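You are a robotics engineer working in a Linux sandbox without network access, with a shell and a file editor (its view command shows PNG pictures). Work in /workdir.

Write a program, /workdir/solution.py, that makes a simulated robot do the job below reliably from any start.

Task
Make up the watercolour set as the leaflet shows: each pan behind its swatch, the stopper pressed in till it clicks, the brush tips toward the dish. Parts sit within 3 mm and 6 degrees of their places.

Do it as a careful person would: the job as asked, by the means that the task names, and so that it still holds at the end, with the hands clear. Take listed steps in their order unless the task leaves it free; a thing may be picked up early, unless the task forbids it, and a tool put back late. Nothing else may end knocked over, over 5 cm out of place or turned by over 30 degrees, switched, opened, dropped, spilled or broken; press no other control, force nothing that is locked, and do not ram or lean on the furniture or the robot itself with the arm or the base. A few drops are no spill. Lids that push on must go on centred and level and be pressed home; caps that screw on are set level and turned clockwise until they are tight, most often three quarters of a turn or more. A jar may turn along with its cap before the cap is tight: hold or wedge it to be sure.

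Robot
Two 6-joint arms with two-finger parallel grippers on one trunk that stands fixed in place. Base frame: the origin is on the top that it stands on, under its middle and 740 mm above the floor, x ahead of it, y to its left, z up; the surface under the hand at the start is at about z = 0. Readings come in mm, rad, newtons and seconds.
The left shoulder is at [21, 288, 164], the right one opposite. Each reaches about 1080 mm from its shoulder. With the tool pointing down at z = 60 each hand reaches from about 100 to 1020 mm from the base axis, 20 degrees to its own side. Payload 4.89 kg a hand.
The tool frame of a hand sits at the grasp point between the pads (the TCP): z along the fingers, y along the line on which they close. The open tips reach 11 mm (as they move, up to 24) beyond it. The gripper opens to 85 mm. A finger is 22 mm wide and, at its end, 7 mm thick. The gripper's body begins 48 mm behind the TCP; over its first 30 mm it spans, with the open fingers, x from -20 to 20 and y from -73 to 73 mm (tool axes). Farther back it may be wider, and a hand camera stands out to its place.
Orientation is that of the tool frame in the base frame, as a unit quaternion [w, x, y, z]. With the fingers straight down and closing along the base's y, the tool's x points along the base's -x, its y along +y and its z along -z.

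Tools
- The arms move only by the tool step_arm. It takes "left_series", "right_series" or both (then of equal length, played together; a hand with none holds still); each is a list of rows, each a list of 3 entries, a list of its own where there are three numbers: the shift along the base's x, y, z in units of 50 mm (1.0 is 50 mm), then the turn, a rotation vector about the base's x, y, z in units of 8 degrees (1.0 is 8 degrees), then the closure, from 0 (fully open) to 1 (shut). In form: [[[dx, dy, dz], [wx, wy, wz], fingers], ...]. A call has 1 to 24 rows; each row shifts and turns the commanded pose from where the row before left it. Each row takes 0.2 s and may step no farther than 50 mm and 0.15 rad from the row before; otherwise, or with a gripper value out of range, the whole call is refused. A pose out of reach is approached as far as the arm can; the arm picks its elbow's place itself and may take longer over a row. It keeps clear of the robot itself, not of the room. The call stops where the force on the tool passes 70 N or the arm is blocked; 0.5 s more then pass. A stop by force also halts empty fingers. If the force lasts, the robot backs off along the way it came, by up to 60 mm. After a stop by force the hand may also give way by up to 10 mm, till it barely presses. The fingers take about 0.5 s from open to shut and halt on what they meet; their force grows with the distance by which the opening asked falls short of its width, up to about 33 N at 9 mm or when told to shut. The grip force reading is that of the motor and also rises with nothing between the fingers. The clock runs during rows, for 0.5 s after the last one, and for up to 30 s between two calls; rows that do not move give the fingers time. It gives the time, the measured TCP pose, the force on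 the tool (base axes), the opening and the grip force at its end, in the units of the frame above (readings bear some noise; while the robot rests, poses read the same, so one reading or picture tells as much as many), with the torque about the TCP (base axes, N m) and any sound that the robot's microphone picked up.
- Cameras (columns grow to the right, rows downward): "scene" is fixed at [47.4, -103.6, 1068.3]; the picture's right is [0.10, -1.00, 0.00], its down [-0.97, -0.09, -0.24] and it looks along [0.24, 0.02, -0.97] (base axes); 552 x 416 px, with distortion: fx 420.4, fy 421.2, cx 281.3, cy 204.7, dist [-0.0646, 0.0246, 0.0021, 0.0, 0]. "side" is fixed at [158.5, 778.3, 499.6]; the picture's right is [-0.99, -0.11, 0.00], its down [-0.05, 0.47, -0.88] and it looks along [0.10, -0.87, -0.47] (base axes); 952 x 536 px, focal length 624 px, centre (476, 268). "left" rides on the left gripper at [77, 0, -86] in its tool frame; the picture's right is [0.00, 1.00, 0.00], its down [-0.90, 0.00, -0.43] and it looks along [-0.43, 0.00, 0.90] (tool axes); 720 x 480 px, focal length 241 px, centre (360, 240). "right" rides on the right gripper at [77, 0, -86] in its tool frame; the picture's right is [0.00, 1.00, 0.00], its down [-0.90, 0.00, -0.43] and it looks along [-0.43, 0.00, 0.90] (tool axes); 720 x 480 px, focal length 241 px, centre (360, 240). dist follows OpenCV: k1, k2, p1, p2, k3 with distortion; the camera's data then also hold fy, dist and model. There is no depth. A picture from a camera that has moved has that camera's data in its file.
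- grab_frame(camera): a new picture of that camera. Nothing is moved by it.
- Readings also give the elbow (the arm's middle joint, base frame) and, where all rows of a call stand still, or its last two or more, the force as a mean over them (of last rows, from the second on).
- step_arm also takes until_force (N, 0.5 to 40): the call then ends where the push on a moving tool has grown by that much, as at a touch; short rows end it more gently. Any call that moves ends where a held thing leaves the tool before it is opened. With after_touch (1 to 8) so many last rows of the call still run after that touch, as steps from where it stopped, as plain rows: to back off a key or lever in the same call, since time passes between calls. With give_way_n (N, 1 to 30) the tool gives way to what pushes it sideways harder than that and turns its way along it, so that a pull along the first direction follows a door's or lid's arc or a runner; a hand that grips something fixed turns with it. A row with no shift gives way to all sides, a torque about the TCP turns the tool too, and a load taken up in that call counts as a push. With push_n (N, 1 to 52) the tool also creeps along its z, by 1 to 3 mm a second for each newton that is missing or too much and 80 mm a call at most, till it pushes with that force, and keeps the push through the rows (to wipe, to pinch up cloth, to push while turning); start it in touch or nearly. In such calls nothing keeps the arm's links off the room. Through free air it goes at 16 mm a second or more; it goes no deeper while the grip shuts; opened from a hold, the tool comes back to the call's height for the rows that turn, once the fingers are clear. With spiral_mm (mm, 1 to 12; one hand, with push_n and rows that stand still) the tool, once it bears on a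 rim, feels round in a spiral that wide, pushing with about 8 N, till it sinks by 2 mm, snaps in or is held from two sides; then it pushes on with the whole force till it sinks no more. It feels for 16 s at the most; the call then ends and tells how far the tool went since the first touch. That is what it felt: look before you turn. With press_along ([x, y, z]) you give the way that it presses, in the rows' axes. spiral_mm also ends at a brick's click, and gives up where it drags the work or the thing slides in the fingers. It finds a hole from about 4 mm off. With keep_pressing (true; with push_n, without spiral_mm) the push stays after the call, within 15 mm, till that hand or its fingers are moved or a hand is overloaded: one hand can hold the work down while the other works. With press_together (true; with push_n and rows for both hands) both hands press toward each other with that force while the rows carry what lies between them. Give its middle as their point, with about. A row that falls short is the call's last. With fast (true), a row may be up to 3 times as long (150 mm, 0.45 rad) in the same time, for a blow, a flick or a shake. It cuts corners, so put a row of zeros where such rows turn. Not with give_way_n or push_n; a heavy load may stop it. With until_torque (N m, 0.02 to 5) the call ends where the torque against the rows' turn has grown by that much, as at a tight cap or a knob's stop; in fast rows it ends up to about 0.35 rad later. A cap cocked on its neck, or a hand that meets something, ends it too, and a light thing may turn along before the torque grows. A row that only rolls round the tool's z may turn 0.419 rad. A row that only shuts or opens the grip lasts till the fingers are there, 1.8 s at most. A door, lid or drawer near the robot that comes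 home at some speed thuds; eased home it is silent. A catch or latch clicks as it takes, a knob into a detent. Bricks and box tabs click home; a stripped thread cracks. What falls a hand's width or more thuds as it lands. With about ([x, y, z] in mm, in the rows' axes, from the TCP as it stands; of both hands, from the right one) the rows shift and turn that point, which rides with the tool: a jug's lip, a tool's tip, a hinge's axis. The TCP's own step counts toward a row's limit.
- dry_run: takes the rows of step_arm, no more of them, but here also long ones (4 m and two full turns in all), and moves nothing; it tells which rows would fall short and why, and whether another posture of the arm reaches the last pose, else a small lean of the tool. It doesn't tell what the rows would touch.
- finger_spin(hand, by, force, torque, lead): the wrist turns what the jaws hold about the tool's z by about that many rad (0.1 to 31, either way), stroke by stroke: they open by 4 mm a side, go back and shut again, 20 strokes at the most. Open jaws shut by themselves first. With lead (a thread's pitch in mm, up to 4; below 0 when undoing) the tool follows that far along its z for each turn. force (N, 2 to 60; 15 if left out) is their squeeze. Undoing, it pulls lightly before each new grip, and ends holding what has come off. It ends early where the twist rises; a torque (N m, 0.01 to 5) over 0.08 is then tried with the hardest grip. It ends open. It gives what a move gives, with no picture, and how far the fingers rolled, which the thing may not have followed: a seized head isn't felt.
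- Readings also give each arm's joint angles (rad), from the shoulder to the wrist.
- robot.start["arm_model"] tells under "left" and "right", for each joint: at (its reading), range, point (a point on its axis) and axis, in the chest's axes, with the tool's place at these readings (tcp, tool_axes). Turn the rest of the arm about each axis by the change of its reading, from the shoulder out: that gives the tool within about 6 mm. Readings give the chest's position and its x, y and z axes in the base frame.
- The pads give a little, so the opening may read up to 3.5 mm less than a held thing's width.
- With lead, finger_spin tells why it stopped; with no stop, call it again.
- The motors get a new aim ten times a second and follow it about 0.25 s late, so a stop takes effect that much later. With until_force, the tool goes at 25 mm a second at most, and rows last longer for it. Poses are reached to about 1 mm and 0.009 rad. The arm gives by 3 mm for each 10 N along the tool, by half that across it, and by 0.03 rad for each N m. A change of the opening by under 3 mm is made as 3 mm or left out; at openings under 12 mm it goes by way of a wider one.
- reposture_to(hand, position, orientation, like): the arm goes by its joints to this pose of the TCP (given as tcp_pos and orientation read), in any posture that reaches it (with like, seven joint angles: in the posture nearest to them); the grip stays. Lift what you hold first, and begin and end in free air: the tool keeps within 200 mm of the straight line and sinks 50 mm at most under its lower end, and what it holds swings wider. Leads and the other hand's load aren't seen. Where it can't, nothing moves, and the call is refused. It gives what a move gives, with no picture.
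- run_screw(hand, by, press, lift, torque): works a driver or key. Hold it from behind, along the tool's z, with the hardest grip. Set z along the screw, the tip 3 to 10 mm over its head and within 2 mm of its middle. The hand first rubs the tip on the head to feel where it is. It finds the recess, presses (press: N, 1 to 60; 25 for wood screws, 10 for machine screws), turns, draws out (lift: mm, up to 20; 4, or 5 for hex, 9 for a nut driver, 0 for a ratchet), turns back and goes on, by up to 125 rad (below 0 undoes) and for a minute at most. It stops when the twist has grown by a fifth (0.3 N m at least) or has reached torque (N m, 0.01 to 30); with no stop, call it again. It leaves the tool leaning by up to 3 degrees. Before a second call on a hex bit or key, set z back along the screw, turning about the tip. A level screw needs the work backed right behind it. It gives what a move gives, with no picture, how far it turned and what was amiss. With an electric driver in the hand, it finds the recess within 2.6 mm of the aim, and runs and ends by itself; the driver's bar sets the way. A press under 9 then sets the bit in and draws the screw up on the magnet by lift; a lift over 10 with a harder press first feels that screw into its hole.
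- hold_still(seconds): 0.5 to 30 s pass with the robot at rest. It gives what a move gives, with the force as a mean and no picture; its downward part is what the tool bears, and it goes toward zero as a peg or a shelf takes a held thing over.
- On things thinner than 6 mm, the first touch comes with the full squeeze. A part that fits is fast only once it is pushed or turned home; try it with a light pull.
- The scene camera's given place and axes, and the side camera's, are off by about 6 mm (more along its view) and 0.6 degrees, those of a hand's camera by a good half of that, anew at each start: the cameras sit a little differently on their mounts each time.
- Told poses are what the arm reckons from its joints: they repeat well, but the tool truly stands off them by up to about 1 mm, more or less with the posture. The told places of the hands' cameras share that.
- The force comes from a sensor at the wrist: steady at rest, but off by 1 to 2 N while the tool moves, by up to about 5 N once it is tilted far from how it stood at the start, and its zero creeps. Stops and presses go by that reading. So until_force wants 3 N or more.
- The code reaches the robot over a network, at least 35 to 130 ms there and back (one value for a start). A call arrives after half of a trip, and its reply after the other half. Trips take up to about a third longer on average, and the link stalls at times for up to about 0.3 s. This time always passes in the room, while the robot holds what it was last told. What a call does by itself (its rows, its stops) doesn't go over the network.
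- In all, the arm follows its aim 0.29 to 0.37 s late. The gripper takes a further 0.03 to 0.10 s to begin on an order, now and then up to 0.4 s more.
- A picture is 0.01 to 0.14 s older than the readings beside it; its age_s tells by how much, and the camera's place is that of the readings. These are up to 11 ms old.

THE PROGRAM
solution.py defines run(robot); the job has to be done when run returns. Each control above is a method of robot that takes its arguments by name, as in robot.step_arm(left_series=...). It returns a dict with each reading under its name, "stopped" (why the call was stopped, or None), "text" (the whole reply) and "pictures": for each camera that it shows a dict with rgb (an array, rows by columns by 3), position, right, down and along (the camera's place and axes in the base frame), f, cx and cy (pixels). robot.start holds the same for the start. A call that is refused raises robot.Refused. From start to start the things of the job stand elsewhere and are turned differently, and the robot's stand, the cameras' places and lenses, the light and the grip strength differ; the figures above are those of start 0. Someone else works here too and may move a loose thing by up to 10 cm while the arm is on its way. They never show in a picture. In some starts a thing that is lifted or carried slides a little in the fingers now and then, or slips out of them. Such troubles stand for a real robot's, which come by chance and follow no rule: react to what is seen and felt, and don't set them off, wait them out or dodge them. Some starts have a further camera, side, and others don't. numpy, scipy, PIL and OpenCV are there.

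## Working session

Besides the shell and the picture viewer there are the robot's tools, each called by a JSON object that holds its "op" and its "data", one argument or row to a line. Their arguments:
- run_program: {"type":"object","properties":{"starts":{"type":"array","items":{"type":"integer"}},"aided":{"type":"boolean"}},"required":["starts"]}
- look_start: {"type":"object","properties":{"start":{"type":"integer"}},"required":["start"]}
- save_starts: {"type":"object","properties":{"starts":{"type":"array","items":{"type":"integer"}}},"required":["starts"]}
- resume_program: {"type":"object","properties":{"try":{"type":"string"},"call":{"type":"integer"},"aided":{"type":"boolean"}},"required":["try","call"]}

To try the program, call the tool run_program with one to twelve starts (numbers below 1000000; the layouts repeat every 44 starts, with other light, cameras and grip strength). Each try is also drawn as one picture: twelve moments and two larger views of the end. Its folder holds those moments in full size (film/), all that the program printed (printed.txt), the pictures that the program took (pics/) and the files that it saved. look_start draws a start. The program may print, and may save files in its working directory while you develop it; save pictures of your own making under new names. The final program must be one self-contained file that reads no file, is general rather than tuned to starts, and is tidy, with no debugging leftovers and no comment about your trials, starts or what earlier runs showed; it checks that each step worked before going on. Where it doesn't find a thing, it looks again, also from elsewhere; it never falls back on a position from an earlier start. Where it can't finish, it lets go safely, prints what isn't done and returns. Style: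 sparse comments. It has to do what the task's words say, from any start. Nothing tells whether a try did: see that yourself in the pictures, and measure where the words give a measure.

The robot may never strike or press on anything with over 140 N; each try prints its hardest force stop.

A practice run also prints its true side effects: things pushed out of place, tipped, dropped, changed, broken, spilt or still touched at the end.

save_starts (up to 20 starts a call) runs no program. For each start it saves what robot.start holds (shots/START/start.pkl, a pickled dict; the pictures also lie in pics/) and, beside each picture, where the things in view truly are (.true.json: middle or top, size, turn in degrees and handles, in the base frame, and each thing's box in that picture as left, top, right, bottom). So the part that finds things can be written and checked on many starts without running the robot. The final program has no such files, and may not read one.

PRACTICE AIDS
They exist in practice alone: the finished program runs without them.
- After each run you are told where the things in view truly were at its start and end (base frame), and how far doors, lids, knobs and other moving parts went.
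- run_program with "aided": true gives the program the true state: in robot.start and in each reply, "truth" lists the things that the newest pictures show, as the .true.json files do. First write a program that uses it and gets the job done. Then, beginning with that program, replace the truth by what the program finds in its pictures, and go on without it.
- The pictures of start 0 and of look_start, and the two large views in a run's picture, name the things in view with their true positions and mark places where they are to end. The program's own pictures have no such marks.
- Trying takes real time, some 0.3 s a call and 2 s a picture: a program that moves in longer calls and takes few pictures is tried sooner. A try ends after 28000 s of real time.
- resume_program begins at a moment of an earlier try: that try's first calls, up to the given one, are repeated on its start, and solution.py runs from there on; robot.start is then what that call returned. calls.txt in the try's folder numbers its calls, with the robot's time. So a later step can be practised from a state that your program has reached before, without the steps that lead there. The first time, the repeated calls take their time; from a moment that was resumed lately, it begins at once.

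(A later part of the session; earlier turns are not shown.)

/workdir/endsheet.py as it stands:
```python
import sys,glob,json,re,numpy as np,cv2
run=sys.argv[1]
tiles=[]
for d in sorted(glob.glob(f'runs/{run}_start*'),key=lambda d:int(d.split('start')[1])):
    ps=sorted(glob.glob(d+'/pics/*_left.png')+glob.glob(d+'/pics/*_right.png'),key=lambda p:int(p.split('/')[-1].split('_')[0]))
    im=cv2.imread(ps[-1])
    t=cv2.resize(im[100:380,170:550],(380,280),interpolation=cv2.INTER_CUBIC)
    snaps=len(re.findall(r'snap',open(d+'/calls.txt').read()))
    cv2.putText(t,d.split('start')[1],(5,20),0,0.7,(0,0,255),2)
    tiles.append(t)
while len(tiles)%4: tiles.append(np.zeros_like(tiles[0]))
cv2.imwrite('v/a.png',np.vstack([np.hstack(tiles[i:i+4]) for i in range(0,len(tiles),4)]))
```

View /workdir/v/a.png

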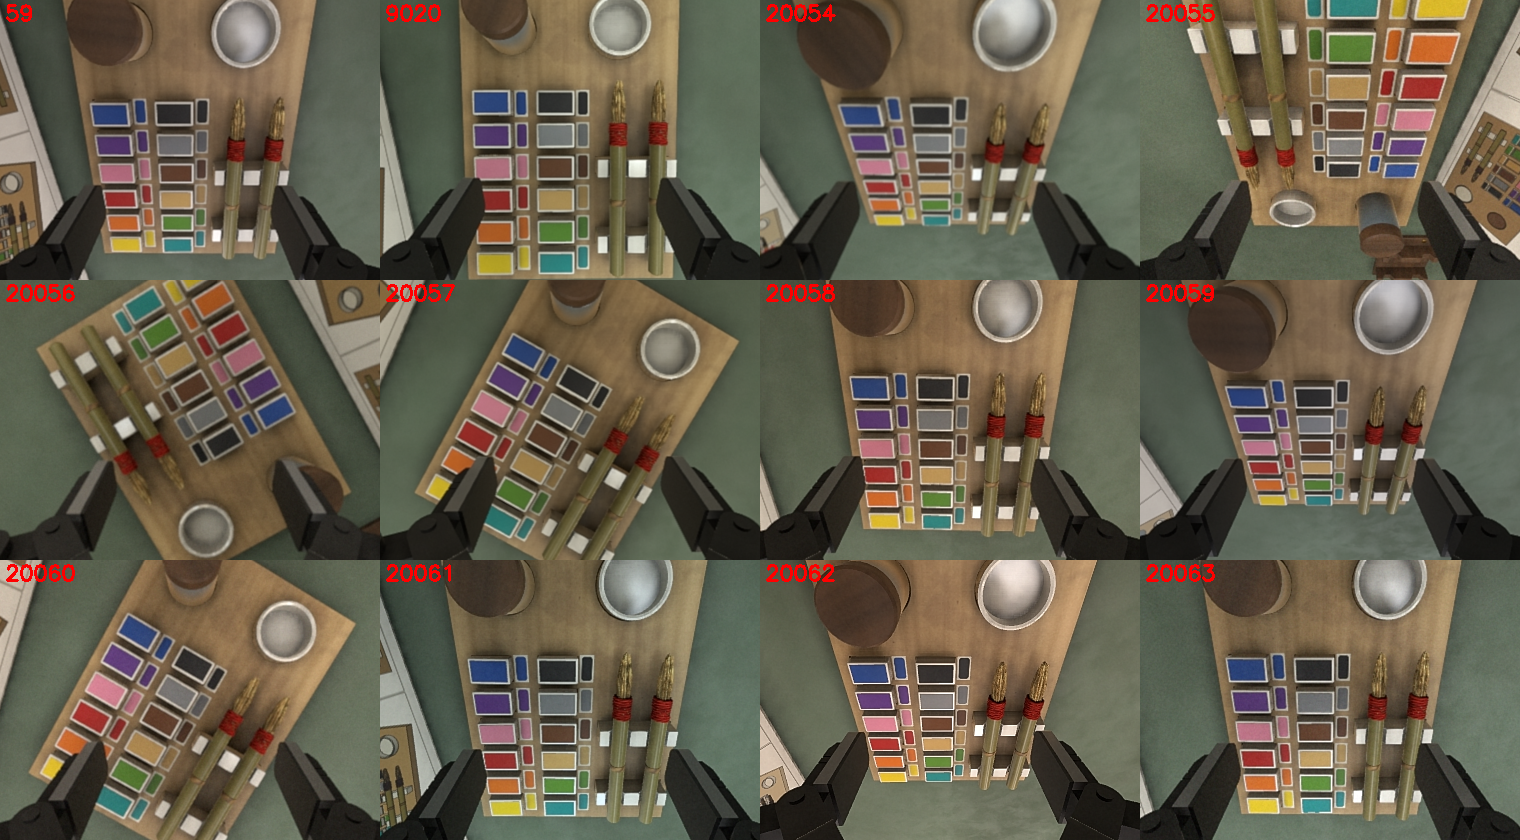

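{"op": "run_program", "data": {
  "starts": [30008,30009,30010,30011,30012,30013,30014,30015,30016,30017,30018]
}}

```text
start 30008: the program ran to its end; ended at 597 s after 506 calls; force stops 0; side effects: none; picture: runs/040_start30008/film.png
truly, at the start (base frame, mm): yellow paint pan middle [303.0, 108.0, 8.0], turned -90.0 degrees; orange paint pan middle [125.0, 102.0, 8.0], turned -122.0 degrees; red paint pan middle [378.0, 218.0, 8.0], turned -89.0 degrees; pink paint pan middle [309.0, 329.0, 8.0], turned -88.0 degrees; purple paint pan middle [343.0, 125.0, 8.0], turned -180.0 degrees; blue paint pan middle [358.0, 334.0, 8.0], turned -121.0 degrees; teal paint pan middle [243.0, 168.0, 8.0], turned -89.0 degrees; green paint pan middle [371.0, 169.0, 8.0], turned -94.0 degrees; beige paint pan middle [177.0, 176.0, 8.0], turned -57.0 degrees; brown paint pan middle [246.0, 262.0, 8.0], turned -127.0 degrees; grey paint pan middle [110.0, 35.0, 8.0], turned -86.0 degrees; black paint pan middle [226.0, 114.0, 8.0], turned -68.0 degrees; mixing dish middle [237.0, -353.0, 9.0], turned -178.0 degrees; water pot middle [250.0, -462.0, 21.0], turned 8.0 degrees; brush rest middle [260.0, -231.0, 12.0], turned -28.0 degrees; small cane brush middle [393.0, -302.0, 24.0], turned -90.0 degrees
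truly, at the end (base frame, mm): yellow paint pan middle [369.0, 58.0, 20.0], turned -90.0 degrees; orange paint pan middle [369.0, 31.0, 20.0], turned 90.0 degrees; red paint pan middle [369.0, 4.0, 20.0], turned 90.0 degrees; pink paint pan middle [369.0, -23.0, 20.0], turned -89.0 degrees; purple paint pan middle [369.0, -50.0, 20.0], turned 90.0 degrees; blue paint pan middle [369.0, -77.0, 20.0], turned 90.0 degrees; teal paint pan middle [317.0, 58.0, 20.0], turned 90.0 degrees; green paint pan middle [317.0, 31.0, 20.0], turned 90.0 degrees; beige paint pan middle [317.0, 4.0, 20.0], turned 90.0 degrees; brown paint pan middle [317.0, -23.0, 20.0], turned -90.0 degrees; grey paint pan middle [317.0, -50.0, 20.0], turned -89.0 degrees; black paint pan middle [317.0, -77.0, 20.0], turned -90.0 degrees; mixing dish middle [266.0, -138.0, 21.0], turned 149.0 degrees; water pot middle [354.0, -137.0, 33.0], turned 37.0 degrees; brush rest middle [252.0, 38.0, 24.0], turned 90.0 degrees; small cane brush middle [268.0, -16.0, 36.0], turned -90.0 degrees
The set is made up.

start 30009: the program ran to its end; ended at 737 s after 575 calls; force stops 0; side effects: none; picture: runs/040_start30009/film.png
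truly, at the start (base frame, mm): yellow paint pan middle [130.0, 183.0, 8.0], turned -52.0 degrees; orange paint pan middle [128.0, 234.0, 8.0], turned -81.0 degrees; red paint pan middle [316.0, 284.0, 8.0], turned -91.0 degrees; pink paint pan middle [247.0, 380.0, 8.0], turned -85.0 degrees; purple paint pan middle [367.0, 184.0, 8.0], turned -5.0 degrees; blue paint pan middle [197.0, 387.0, 8.0], turned -101.0 degrees; teal paint pan middle [262.0, 280.0, 8.0], turned -63.0 degrees; green paint pan middle [308.0, 183.0, 8.0], turned -118.0 degrees; beige paint pan middle [177.0, 281.0, 8.0], turned -101.0 degrees; brown paint pan middle [256.0, 337.0, 8.0], turned -88.0 degrees; grey paint pan middle [210.0, 169.0, 8.0], turned -114.0 degrees; black paint pan middle [222.0, 231.0, 8.0], turned -131.0 degrees; mixing dish middle [91.0, -235.0, 9.0], turned -93.0 degrees; water pot middle [34.0, -155.0, 21.0], turned 70.0 degrees; brush rest middle [118.0, 65.0, 12.0], turned -164.0 degrees; small cane brush middle [343.0, -252.0, 24.0], turned -90.0 degrees
truly, at the end (base frame, mm): yellow paint pan middle [319.0, 108.0, 20.0], turned 90.0 degrees; orange paint pan middle [319.0, 81.0, 20.0], turned 90.0 degrees; red paint pan middle [319.0, 54.0, 20.0], turned -90.0 degrees; pink paint pan middle [319.0, 28.0, 20.0], turned -90.0 degrees; purple paint pan middle [319.0, 0.0, 20.0], turned -90.0 degrees; blue paint pan middle [319.0, -27.0, 20.0], turned -91.0 degrees; teal paint pan middle [267.0, 109.0, 20.0], turned -90.0 degrees; green paint pan middle [267.0, 82.0, 20.0], turned -90.0 degrees; beige paint pan middle [267.0, 54.0, 20.0], turned -91.0 degrees; brown paint pan middle [267.0, 28.0, 20.0], turned -90.0 degrees; grey paint pan middle [267.0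, 0.0, 20.0], turned -90.0 degrees; black paint pan middle [267.0, -26.0, 20.0], turned 90.0 degrees; mixing dish middle [215.0, -88.0, 21.0], turned -122.0 degrees; water pot middle [303.0, -87.0, 33.0], turned 66.0 degrees; brush rest middle [202.0, 26.0, 24.0], turned -90.0 degrees; small cane brush middle [218.0, 35.0, 36.0], turned -90.0 degrees
left rest: the left rest is not where it was
The set is made up.

start 30010: the program ran to its end; ended at 627 s after 487 calls; force stops 0; side effects: none; picture: runs/040_start30010/film.png
truly, at the start (base frame, mm): yellow paint pan middle [367.0, 169.0, 8.0], turned 144.0 degrees; orange paint pan middle [225.0, 261.0, 8.0], turned -84.0 degrees; red paint pan middle [454.0, 290.0, 8.0], turned -61.0 degrees; pink paint pan middle [359.0, 359.0, 8.0], turned 35.0 degrees; purple paint pan middle [447.0, 183.0, 8.0], turned -80.0 degrees; blue paint pan middle [275.0, 330.0, 8.0], turned -134.0 degrees; teal paint pan middle [388.0, 285.0, 8.0], turned -86.0 degrees; green paint pan middle [433.0, 236.0, 8.0], turned -97.0 degrees; beige paint pan middle [210.0, 166.0, 8.0], turned -129.0 degrees; brown paint pan middle [516.0, 353.0, 8.0], turned -112.0 degrees; grey paint pan middle [294.0, 210.0, 8.0], turned -64.0 degrees; black paint pan middle [324.0, 264.0, 8.0], turned -154.0 degrees; mixing dish middle [205.0, -269.0, 9.0], turned -87.0 degrees; water pot middle [187.0, -21.0, 21.0], turned -104.0 degrees; brush rest middle [160.0, -102.0, 12.0], turned -80.0 degrees; small cane brush middle [443.0, -252.0, 24.0], turned -90.0 degrees
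truly, at the end (base frame, mm): yellow paint pan middle [419.0, 108.0, 20.0], turned -90.0 degrees; orange paint pan middle [420.0, 80.0, 20.0], turned 90.0 degrees; red paint pan middle [419.0, 53.0, 20.0], turned 89.0 degrees; pink paint pan middle [419.0, 27.0, 20.0], turned -90.0 degrees; purple paint pan middle [419.0, -1.0, 20.0], turned -90.0 degrees; blue paint pan middle [419.0, -28.0, 20.0], turned -90.0 degrees; teal paint pan middle [368.0, 107.0, 20.0], turned 89.0 degrees; green paint pan middle [367.0, 80.0, 20.0], turned 90.0 degrees; beige paint pan middle [367.0, 53.0, 20.0], turned -90.0 degrees; brown paint pan middle [367.0, 27.0, 20.0], turned -91.0 degrees; grey paint pan middle [367.0, 0.0, 20.0], turned -89.0 degrees; black paint pan middle [367.0, -27.0, 20.0], turned 90.0 degrees; mixing dish middle [315.0, -88.0, 21.0], turned 88.0 degrees; water pot middle [403.0, -88.0, 33.0], turned -104.0 degrees; brush rest middle [302.0, 26.0, 24.0], turned 90.0 degrees; small cane brush middle [318.0, 34.0, 36.0], turned -90.0 degrees
The set is made up.

start 30011: the program ran to its end; ended at 634 s after 522 calls; force stops 0; side effects: none; picture: runs/040_start30011/film.png
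truly, at the start (base frame, mm): yellow paint pan middle [486.0, 102.0, 8.0], turned -130.0 degrees; orange paint pan middle [292.0, 230.0, 8.0], turned -77.0 degrees; red paint pan middle [358.0, 184.0, 8.0], turned -129.0 degrees; pink paint pan middle [242.0, 229.0, 8.0], turned -98.0 degrees; purple paint pan middle [461.0, 170.0, 8.0], turned -113.0 degrees; blue paint pan middle [274.0, 341.0, 8.0], turned -105.0 degrees; teal paint pan middle [359.0, 300.0, 8.0], turned 22.0 degrees; green paint pan middle [415.0, 268.0, 8.0], turned -73.0 degrees; beige paint pan middle [172.0, 181.0, 8.0], turned -72.0 degrees; brown paint pan middle [470.0, 309.0, 8.0], turned -68.0 degrees; grey paint pan middle [232.0, 87.0, 8.0], turned -92.0 degrees; black paint pan middle [283.0, 155.0, 8.0], turned -87.0 degrees; mixing dish middle [217.0, -323.0, 9.0], turned -107.0 degrees; water pot middle [220.0, -217.0, 21.0], turned 131.0 degrees; brush rest middle [350.0, -367.0, 12.0], turned 90.0 degrees; small cane brush middle [443.0, -252.0, 24.0], turned -90.0 degrees
truly, at the end (base frame, mm): yellow paint pan middle [420.0, 108.0, 20.0], turned -90.0 degrees; orange paint pan middle [420.0, 81.0, 20.0], turned 90.0 degrees; red paint pan middle [420.0, 53.0, 20.0], turned -90.0 degrees; pink paint pan middle [419.0, 27.0, 20.0], turned -90.0 degrees; purple paint pan middle [419.0, 0.0, 20.0], turned 89.0 degrees; blue paint pan middle [419.0, -27.0, 20.0], turned 89.0 degrees; teal paint pan middle [368.0, 108.0, 20.0], turned 91.0 degrees; green paint pan middle [367.0, 81.0, 20.0], turned 89.0 degrees; beige paint pan middle [368.0, 54.0, 20.0], turned 89.0 degrees; brown paint pan middle [367.0, 27.0, 20.0], turned -89.0 degrees; grey paint pan middle [368.0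, 0.0, 20.0], turned 91.0 degrees; black paint pan middle [367.0, -27.0, 20.0], turned -90.0 degrees; mixing dish middle [316.0, -88.0, 22.0], turned -77.0 degrees; water pot middle [404.0, -88.0, 33.0], turned 42.0 degrees; brush rest middle [303.0, 26.0, 24.0], turned -90.0 degrees; small cane brush middle [288.0, 34.0, 36.0], turned -90.0 degrees
grey pan: the fingers did not get down to the grey pan: stopped in row 5 (left hand): the force on the tool changed by as much as was asked; the commanded pose now lies on the row's line, as far along as the tool got
The set is made up.

start 30012: the program ran to its end; ended at 638 s after 535 calls; force stops 0; side effects: none; picture: runs/040_start30012/film.png
truly, at the start (base frame, mm): yellow paint pan middle [352.0, 158.0, 8.0], turned -101.0 degrees; orange paint pan middle [185.0, 212.0, 8.0], turned -107.0 degrees; red paint pan middle [454.0, 285.0, 8.0], turned -108.0 degrees; pink paint pan middle [302.0, 238.0, 8.0], turned -112.0 degrees; purple paint pan middle [430.0, 190.0, 8.0], turned -91.0 degrees; blue paint pan middle [327.0, 371.0, 8.0], turned -59.0 degrees; teal paint pan middle [384.0, 289.0, 8.0], turned -90.0 degrees; green paint pan middle [487.0, 237.0, 8.0], turned -109.0 degrees; beige paint pan middle [233.0, 310.0, 8.0], turned -120.0 degrees; brown paint pan middle [393.0, 382.0, 8.0], turned -61.0 degrees; grey paint pan middle [274.0, 193.0, 8.0], turned -78.0 degrees; black paint pan middle [367.0, 219.0, 8.0], turned -104.0 degrees; mixing dish middle [210.0, -251.0, 9.0], turned -54.0 degrees; water pot middle [193.0, 41.0, 21.0], turned 160.0 degrees; brush rest middle [487.0, -128.0, 12.0], turned 25.0 degrees; small cane brush middle [443.0, -252.0, 24.0],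 turned -90.0 degrees
truly, at the end (base frame, mm): yellow paint pan middle [419.0, 108.0, 20.0], turned -91.0 degrees; orange paint pan middle [419.0, 81.0, 20.0], turned 90.0 degrees; red paint pan middle [420.0, 54.0, 20.0], turned -90.0 degrees; pink paint pan middle [419.0, 26.0, 20.0], turned -90.0 degrees; purple paint pan middle [419.0, 0.0, 20.0], turned -90.0 degrees; blue paint pan middle [419.0, -27.0, 20.0], turned -90.0 degrees; teal paint pan middle [368.0, 108.0, 20.0], turned -90.0 degrees; green paint pan middle [367.0, 80.0, 20.0], turned -90.0 degrees; beige paint pan middle [367.0, 53.0, 20.0], turned -90.0 degrees; brown paint pan middle [367.0, 27.0, 20.0], turned -90.0 degrees; grey paint pan middle [367.0, -1.0, 20.0], turned -90.0 degrees; black paint pan middle [367.0, -27.0, 20.0], turned 90.0 degrees; mixing dish middle [315.0, -89.0, 21.0], turned 161.0 degrees; water pot middle [404.0, -88.0, 33.0], turned 157.0 degrees; brush rest middle [303.0, 88.0, 24.0], turned -90.0 degrees; small cane brush middle [318.0, 34.0, 36.0], turned -90.0 degrees
dish: the dish is not where it was
The set is made up.

start 30013: the program ran to its end; ended at 772 s after 628 calls; force stops 0; side effects: none; picture: runs/040_start30013/film.png
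truly, at the start (base frame, mm): yellow paint pan middle [294.0, 214.0, 8.0], turned -80.0 degrees; orange paint pan middle [108.0, 161.0, 8.0], turned -77.0 degrees; red paint pan middle [429.0, 299.0, 8.0], turned -93.0 degrees; pink paint pan middle [320.0, 381.0, 8.0], turned -7.0 degrees; purple paint pan middle [250.0, 278.0, 8.0], turned -57.0 degrees; blue paint pan middle [124.0, 325.0, 8.0], turned -82.0 degrees; teal paint pan middle [313.0, 333.0, 8.0], turned -69.0 degrees; green paint pan middle [418.0, 217.0, 8.0], turned -103.0 degrees; beige paint pan middle [215.0, 358.0, 8.0], turned -73.0 degrees; brown paint pan middle [445.0, 400.0, 8.0], turned -101.0 degrees; grey paint pan middle [347.0, 218.0, 8.0], turned -133.0 degrees; black paint pan middle [199.0, 289.0, 8.0], turned -94.0 degrees; mixing dish middle [176.0, -235.0, 9.0], turned 140.0 degrees; water pot middle [257.0, -366.0, 21.0], turned 145.0 degrees; brush rest middle [323.0, -156.0, 12.0], turned -73.0 degrees; small cane brush middle [393.0, -202.0, 24.0], turned -90.0 degrees
truly, at the end (base frame, mm): yellow paint pan middle [368.0, 158.0, 20.0], turned 90.0 degrees; orange paint pan middle [368.0, 131.0, 20.0], turned 90.0 degrees; red paint pan middle [368.0, 104.0, 20.0], turned -90.0 degrees; pink paint pan middle [368.0, 77.0, 20.0], turned -90.0 degrees; purple paint pan middle [368.0, 50.0, 20.0], turned -90.0 degrees; blue paint pan middle [368.0, 23.0, 20.0], turned 90.0 degrees; teal paint pan middle [317.0, 158.0, 20.0], turned 90.0 degrees; green paint pan middle [316.0, 131.0, 20.0], turned -90.0 degrees; beige paint pan middle [317.0, 104.0, 20.0], turned -90.0 degrees; brown paint pan middle [317.0, 77.0, 20.0], turned -90.0 degrees; grey paint pan middle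 [316.0, 50.0, 20.0], turned 90.0 degrees; black paint pan middle [317.0, 23.0, 20.0], turned -90.0 degrees; mixing dish middle [264.0, -37.0, 21.0], turned 109.0 degrees; water pot middle [353.0, -37.0, 33.0], turned 144.0 degrees; brush rest middle [252.0, 76.0, 24.0], turned 90.0 degrees; small cane brush middle [267.0, 85.0, 36.0], turned -90.0 degrees
blue pan: the fingers did not get down to the blue pan: right hand out of reach, approached as far as the arm can
left rest: stopped in row 13 (right hand): the held thing left the tool; the commanded pose is now the measured one
left rest: stopped in row 2 (left hand): the held thing left the tool; the commanded pose is now the measured one
The set is made up.

start 30014: the program ran to its end; ended at 727 s after 628 calls; force stops 0; side effects: none; picture: runs/040_start30014/film.png
truly, at the start (base frame, mm): yellow paint pan middle [352.0, 222.0, 8.0], turned -95.0 degrees; orange paint pan middle [286.0, 286.0, 8.0], turned -142.0 degrees; red paint pan middle [476.0, 326.0, 8.0], turned -99.0 degrees; pink paint pan middle [330.0, 434.0, 8.0], turned -58.0 degrees; purple paint pan middle [464.0, 229.0, 8.0], turned 108.0 degrees; blue paint pan middle [176.0, 395.0, 8.0], turned -73.0 degrees; teal paint pan middle [409.0, 332.0, 8.0], turned -83.0 degrees; green paint pan middle [351.0, 331.0, 8.0], turned -109.0 degrees; beige paint pan middle [189.0, 343.0, 8.0], turned -60.0 degrees; brown paint pan middle [444.0, 395.0, 8.0], turned -64.0 degrees; grey paint pan middle [218.0, 169.0, 8.0], turned -66.0 degrees; black paint pan middle [303.0, 213.0, 8.0], turned -99.0 degrees; mixing dish middle [348.0, -146.0, 9.0], turned -59.0 degrees; water pot middle [196.0, 49.0, 21.0], turned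 75.0 degrees; brush rest middle [112.0, -236.0, 12.0], turned 111.0 degrees; small cane brush middle [443.0, -202.0, 24.0], turned -90.0 degrees
truly, at the end (base frame, mm): yellow paint pan middle [419.0, 158.0, 20.0], turned -90.0 degrees; orange paint pan middle [419.0, 131.0, 20.0], turned -90.0 degrees; red paint pan middle [419.0, 104.0, 20.0], turned -90.0 degrees; pink paint pan middle [419.0, 77.0, 20.0], turned -90.0 degrees; purple paint pan middle [420.0, 50.0, 20.0], turned 90.0 degrees; blue paint pan middle [419.0, 23.0, 20.0], turned 90.0 degrees; teal paint pan middle [367.0, 158.0, 20.0], turned -91.0 degrees; green paint pan middle [367.0, 131.0, 20.0], turned -90.0 degrees; beige paint pan middle [367.0, 104.0, 20.0], turned -90.0 degrees; brown paint pan middle [368.0, 77.0, 20.0], turned -90.0 degrees; grey paint pan middle [367.0, 50.0, 20.0], turned -90.0 degrees; black paint pan middle [367.0, 23.0, 20.0], turned -90.0 degrees; mixing dish middle [316.0, -37.0, 22.0], turned 149.0 degrees; water pot middle [403.0, -37.0, 33.0], turned 75.0 degrees; brush rest middle [303.0, 76.0, 24.0], turned 90.0 degrees; small cane brush middle [318.0, 84.0, 36.0], turned -90.0 degrees
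orange pan: the orange pan is not where it was
blue pan: the fingers did not get down to the blue pan: left hand out of reach, approached as far as the arm can
The set is made up.

start 30015: the program ran to its end; ended at 673 s after 518 calls; force stops 0; side effects: none; picture: runs/040_start30015/film.png
truly, at the start (base frame, mm): yellow paint pan middle [339.0, 185.0, 8.0], turned -86.0 degrees; orange paint pan middle [208.0, 96.0, 8.0], turned -117.0 degrees; red paint pan middle [491.0, 280.0, 8.0], turned 66.0 degrees; pink paint pan middle [467.0, 225.0, 8.0], turned -81.0 degrees; purple paint pan middle [499.0, 166.0, 8.0], turned -65.0 degrees; blue paint pan middle [234.0, 245.0, 8.0], turned -67.0 degrees; teal paint pan middle [379.0, 283.0, 8.0], turned -114.0 degrees; green paint pan middle [403.0, 215.0, 8.0], turned 46.0 degrees; beige paint pan middle [296.0, 253.0, 8.0], turned -98.0 degrees; brown paint pan middle [318.0, 323.0, 8.0], turned -35.0 degrees; grey paint pan middle [267.0, 166.0, 8.0], turned -132.0 degrees; black paint pan middle [353.0, 231.0, 8.0], turned -97.0 degrees; mixing dish middle [175.0, -215.0, 9.0], turned 121.0 degrees; water pot middle [367.0, -215.0, 21.0], turned 155.0 degrees; brush rest middle [475.0, -54.0, 12.0], turned -2.0 degrees; small cane brush middle [443.0, -252.0, 24.0], turned -90.0 degrees
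truly, at the end (base frame, mm): yellow paint pan middle [419.0, 108.0, 20.0], turned 91.0 degrees; orange paint pan middle [419.0, 81.0, 20.0], turned 90.0 degrees; red paint pan middle [419.0, 53.0, 20.0], turned 90.0 degrees; pink paint pan middle [419.0, 26.0, 20.0], turned -90.0 degrees; purple paint pan middle [419.0, 0.0, 20.0], turned -89.0 degrees; blue paint pan middle [419.0, -27.0, 20.0], turned -90.0 degrees; teal paint pan middle [367.0, 108.0, 20.0], turned -91.0 degrees; green paint pan middle [367.0, 81.0, 20.0], turned 91.0 degrees; beige paint pan middle [368.0, 54.0, 20.0], turned 90.0 degrees; brown paint pan middle [367.0, 27.0, 20.0], turned -90.0 degrees; grey paint pan middle [367.0, 0.0, 20.0], turned 90.0 degrees; black paint pan middle [367.0, -27.0, 20.0], turned -90.0 degrees; mixing dish middle [315.0, -88.0, 21.0], turned -82.0 degrees; water pot middle [403.0, -88.0, 33.0], turned 94.0 degrees; brush rest middle [303.0, 26.0, 24.0], turned 90.0 degrees; small cane brush middle [318.0, 35.0, 36.0], turned -90.0 degrees
dish: stopped in row 9 (right hand): the held thing left the tool; the commanded pose is now the measured one
The set is made up.

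start 30016: the program ran to its end; ended at 735 s after 589 calls; force stops 0; side effects: none; picture: runs/040_start30016/film.png
truly, at the start (base frame, mm): yellow paint pan middle [169.0, 144.0, 8.0], turned -112.0 degrees; orange paint pan middle [110.0, 210.0, 8.0], turned -115.0 degrees; red paint pan middle [440.0, 234.0, 8.0], turned 116.0 degrees; pink paint pan middle [287.0, 401.0, 8.0], turned 96.0 degrees; purple paint pan middle [304.0, 240.0, 8.0], turned -101.0 degrees; blue paint pan middle [161.0, 344.0, 8.0], turned -156.0 degrees; teal paint pan middle [240.0, 284.0, 8.0], turned -106.0 degrees; green paint pan middle [353.0, 268.0, 8.0], turned -87.0 degrees; beige paint pan middle [124.0, 269.0, 8.0], turned -103.0 degrees; brown paint pan middle [402.0, 400.0, 8.0], turned -82.0 degrees; grey paint pan middle [111.0, 157.0, 8.0], turned -125.0 degrees; black paint pan middle [417.0, 299.0, 8.0], turned -125.0 degrees; mixing dish middle [240.0, -290.0, 9.0], turned -59.0 degrees; water pot middle [306.0, -368.0, 21.0], turned 95.0 degrees; brush rest middle [92.0, -27.0, 12.0], turned -63.0 degrees; small cane brush middle [393.0, -202.0, 24.0], turned -90.0 degrees
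truly, at the end (base frame, mm): yellow paint pan middle [369.0, 158.0, 20.0], turned -91.0 degrees; orange paint pan middle [369.0, 131.0, 20.0], turned 90.0 degrees; red paint pan middle [369.0, 104.0, 20.0], turned -90.0 degrees; pink paint pan middle [369.0, 77.0, 20.0], turned 90.0 degrees; purple paint pan middle [369.0, 50.0, 20.0], turned 90.0 degrees; blue paint pan middle [369.0, 23.0, 20.0], turned -91.0 degrees; teal paint pan middle [317.0, 158.0, 20.0], turned -90.0 degrees; green paint pan middle [317.0, 131.0, 20.0], turned 91.0 degrees; beige paint pan middle [317.0, 104.0, 20.0], turned -90.0 degrees; brown paint pan middle [317.0, 77.0, 20.0], turned -90.0 degrees; grey paint pan middle [317.0, 50.0, 20.0], turned -89.0 degrees; black paint pan middle [317.0, 23.0, 20.0], turned 90.0 degrees; mixing dish middle [265.0, -38.0, 21.0], turned -118.0 degrees; water pot middle [354.0, -38.0, 33.0], turned 97.0 degrees; brush rest middle [252.0, 76.0, 24.0], turned -90.0 degrees; small cane brush middle [267.0, 85.0, 36.0], turned -90.0 degrees
blue pan: the fingers did not get down to the blue pan: right hand out of reach, approached as far as the arm can
The set is made up.

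start 30017: the program ran to its end; ended at 597 s after 503 calls; force stops 0; side effects: none; picture: runs/040_start30017/film.png
truly, at the start (base frame, mm): yellow paint pan middle [350.0, 137.0, 8.0], turned -97.0 degrees; orange paint pan middle [202.0, 164.0, 8.0], turned -88.0 degrees; red paint pan middle [418.0, 234.0, 8.0], turned -75.0 degrees; pink paint pan middle [348.0, 324.0, 8.0], turned -85.0 degrees; purple paint pan middle [433.0, 121.0, 8.0], turned 76.0 degrees; blue paint pan middle [230.0, 245.0, 8.0], turned -79.0 degrees; teal paint pan middle [347.0, 270.0, 8.0], turned -115.0 degrees; green paint pan middle [449.0, 172.0, 8.0], turned -128.0 degrees; beige paint pan middle [294.0, 254.0, 8.0], turned -86.0 degrees; brown paint pan middle [470.0, 305.0, 8.0], turned -90.0 degrees; grey paint pan middle [153.0, 59.0, 8.0], turned -94.0 degrees; black paint pan middle [299.0, 213.0, 8.0], turned -76.0 degrees; mixing dish middle [243.0, -327.0, 9.0], turned 175.0 degrees; water pot middle [189.0, -403.0, 21.0], turned 40.0 degrees; brush rest middle [196.0, -183.0, 12.0], turned 17.0 degrees; small cane brush middle [443.0, -302.0, 24.0], turned -90.0 degrees
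truly, at the end (base frame, mm): yellow paint pan middle [419.0, 58.0, 20.0], turned -90.0 degrees; orange paint pan middle [419.0, 31.0, 20.0], turned 90.0 degrees; red paint pan middle [419.0, 4.0, 20.0], turned 90.0 degrees; pink paint pan middle [419.0, -23.0, 20.0], turned -90.0 degrees; purple paint pan middle [420.0, -50.0, 20.0], turned 90.0 degrees; blue paint pan middle [419.0, -77.0, 20.0], turned -90.0 degrees; teal paint pan middle [367.0, 58.0, 20.0], turned -90.0 degrees; green paint pan middle [367.0, 31.0, 20.0], turned -90.0 degrees; beige paint pan middle [367.0, 4.0, 20.0], turned 90.0 degrees; brown paint pan middle [367.0, -23.0, 20.0], turned -90.0 degrees; grey paint pan middle [367.0, -50.0, 20.0], turned -90.0 degrees; black paint pan middle [368.0, -77.0, 20.0], turned -90.0 degrees; mixing dish middle [316.0, -137.0, 22.0], turned 150.0 degrees; water pot middle [403.0, -137.0, 33.0], turned 100.0 degrees; brush rest middle [303.0, 38.0, 24.0], turned 90.0 degrees; small cane brush middle [318.0, -15.0, 36.0], turned -90.0 degrees
The set is made up.

start 30018: the program ran to its end; ended at 649 s after 503 calls; force stops 0; side effects: none; picture: runs/040_start30018/film.png
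truly, at the start (base frame, mm): yellow paint pan middle [329.0, 175.0, 8.0], turned -122.0 degrees; orange paint pan middle [221.0, 229.0, 8.0], turned 68.0 degrees; red paint pan middle [519.0, 215.0, 8.0], turned -79.0 degrees; pink paint pan middle [354.0, 356.0, 8.0], turned -61.0 degrees; purple paint pan middle [491.0, 62.0, 8.0], turned -116.0 degrees; blue paint pan middle [215.0, 328.0, 8.0], turned -95.0 degrees; teal paint pan middle [394.0, 161.0, 8.0], turned -65.0 degrees; green paint pan middle [489.0, 168.0, 8.0], turned -61.0 degrees; beige paint pan middle [193.0, 275.0, 8.0], turned -63.0 degrees; brown paint pan middle [506.0, 301.0, 8.0], turned -120.0 degrees; grey paint pan middle [279.0, 161.0, 8.0], turned 163.0 degrees; black paint pan middle [311.0, 258.0, 8.0], turned -108.0 degrees; mixing dish middle [148.0, -291.0, 9.0], turned -95.0 degrees; water pot middle [177.0, 4.0, 21.0], turned -37.0 degrees; brush rest middle [211.0, -226.0, 12.0], turned 162.0 degrees; small cane brush middle [443.0, -252.0, 24.0], turned -90.0 degrees
truly, at the end (base frame, mm): yellow paint pan middle [419.0, 108.0, 20.0], turned -90.0 degrees; orange paint pan middle [419.0, 81.0, 20.0], turned 90.0 degrees; red paint pan middle [419.0, 54.0, 20.0], turned 90.0 degrees; pink paint pan middle [419.0, 27.0, 20.0], turned -90.0 degrees; purple paint pan middle [419.0, 0.0, 20.0], turned 91.0 degrees; blue paint pan middle [419.0, -27.0, 20.0], turned 90.0 degrees; teal paint pan middle [367.0, 108.0, 20.0], turned 90.0 degrees; green paint pan middle [367.0, 81.0, 20.0], turned 90.0 degrees; beige paint pan middle [368.0, 54.0, 20.0], turned -90.0 degrees; brown paint pan middle [367.0, 27.0, 20.0], turned -90.0 degrees; grey paint pan middle [367.0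, 0.0, 20.0], turned 91.0 degrees; black paint pan middle [367.0, -27.0, 20.0], turned 91.0 degrees; mixing dish middle [315.0, -88.0, 21.0], turned -97.0 degrees; water pot middle [403.0, -87.0, 33.0], turned -37.0 degrees; brush rest middle [303.0, 88.0, 24.0], turned -90.0 degrees; small cane brush middle [317.0, 35.0, 36.0], turned -91.0 degrees
The set is made up.
```

```bash
cd /workdir && cmp solution.py solution_final_c.py && echo same && python endsheet.py 040 && wc solution.py
```

```text
same
 1918 11356 89923 solution.py
```

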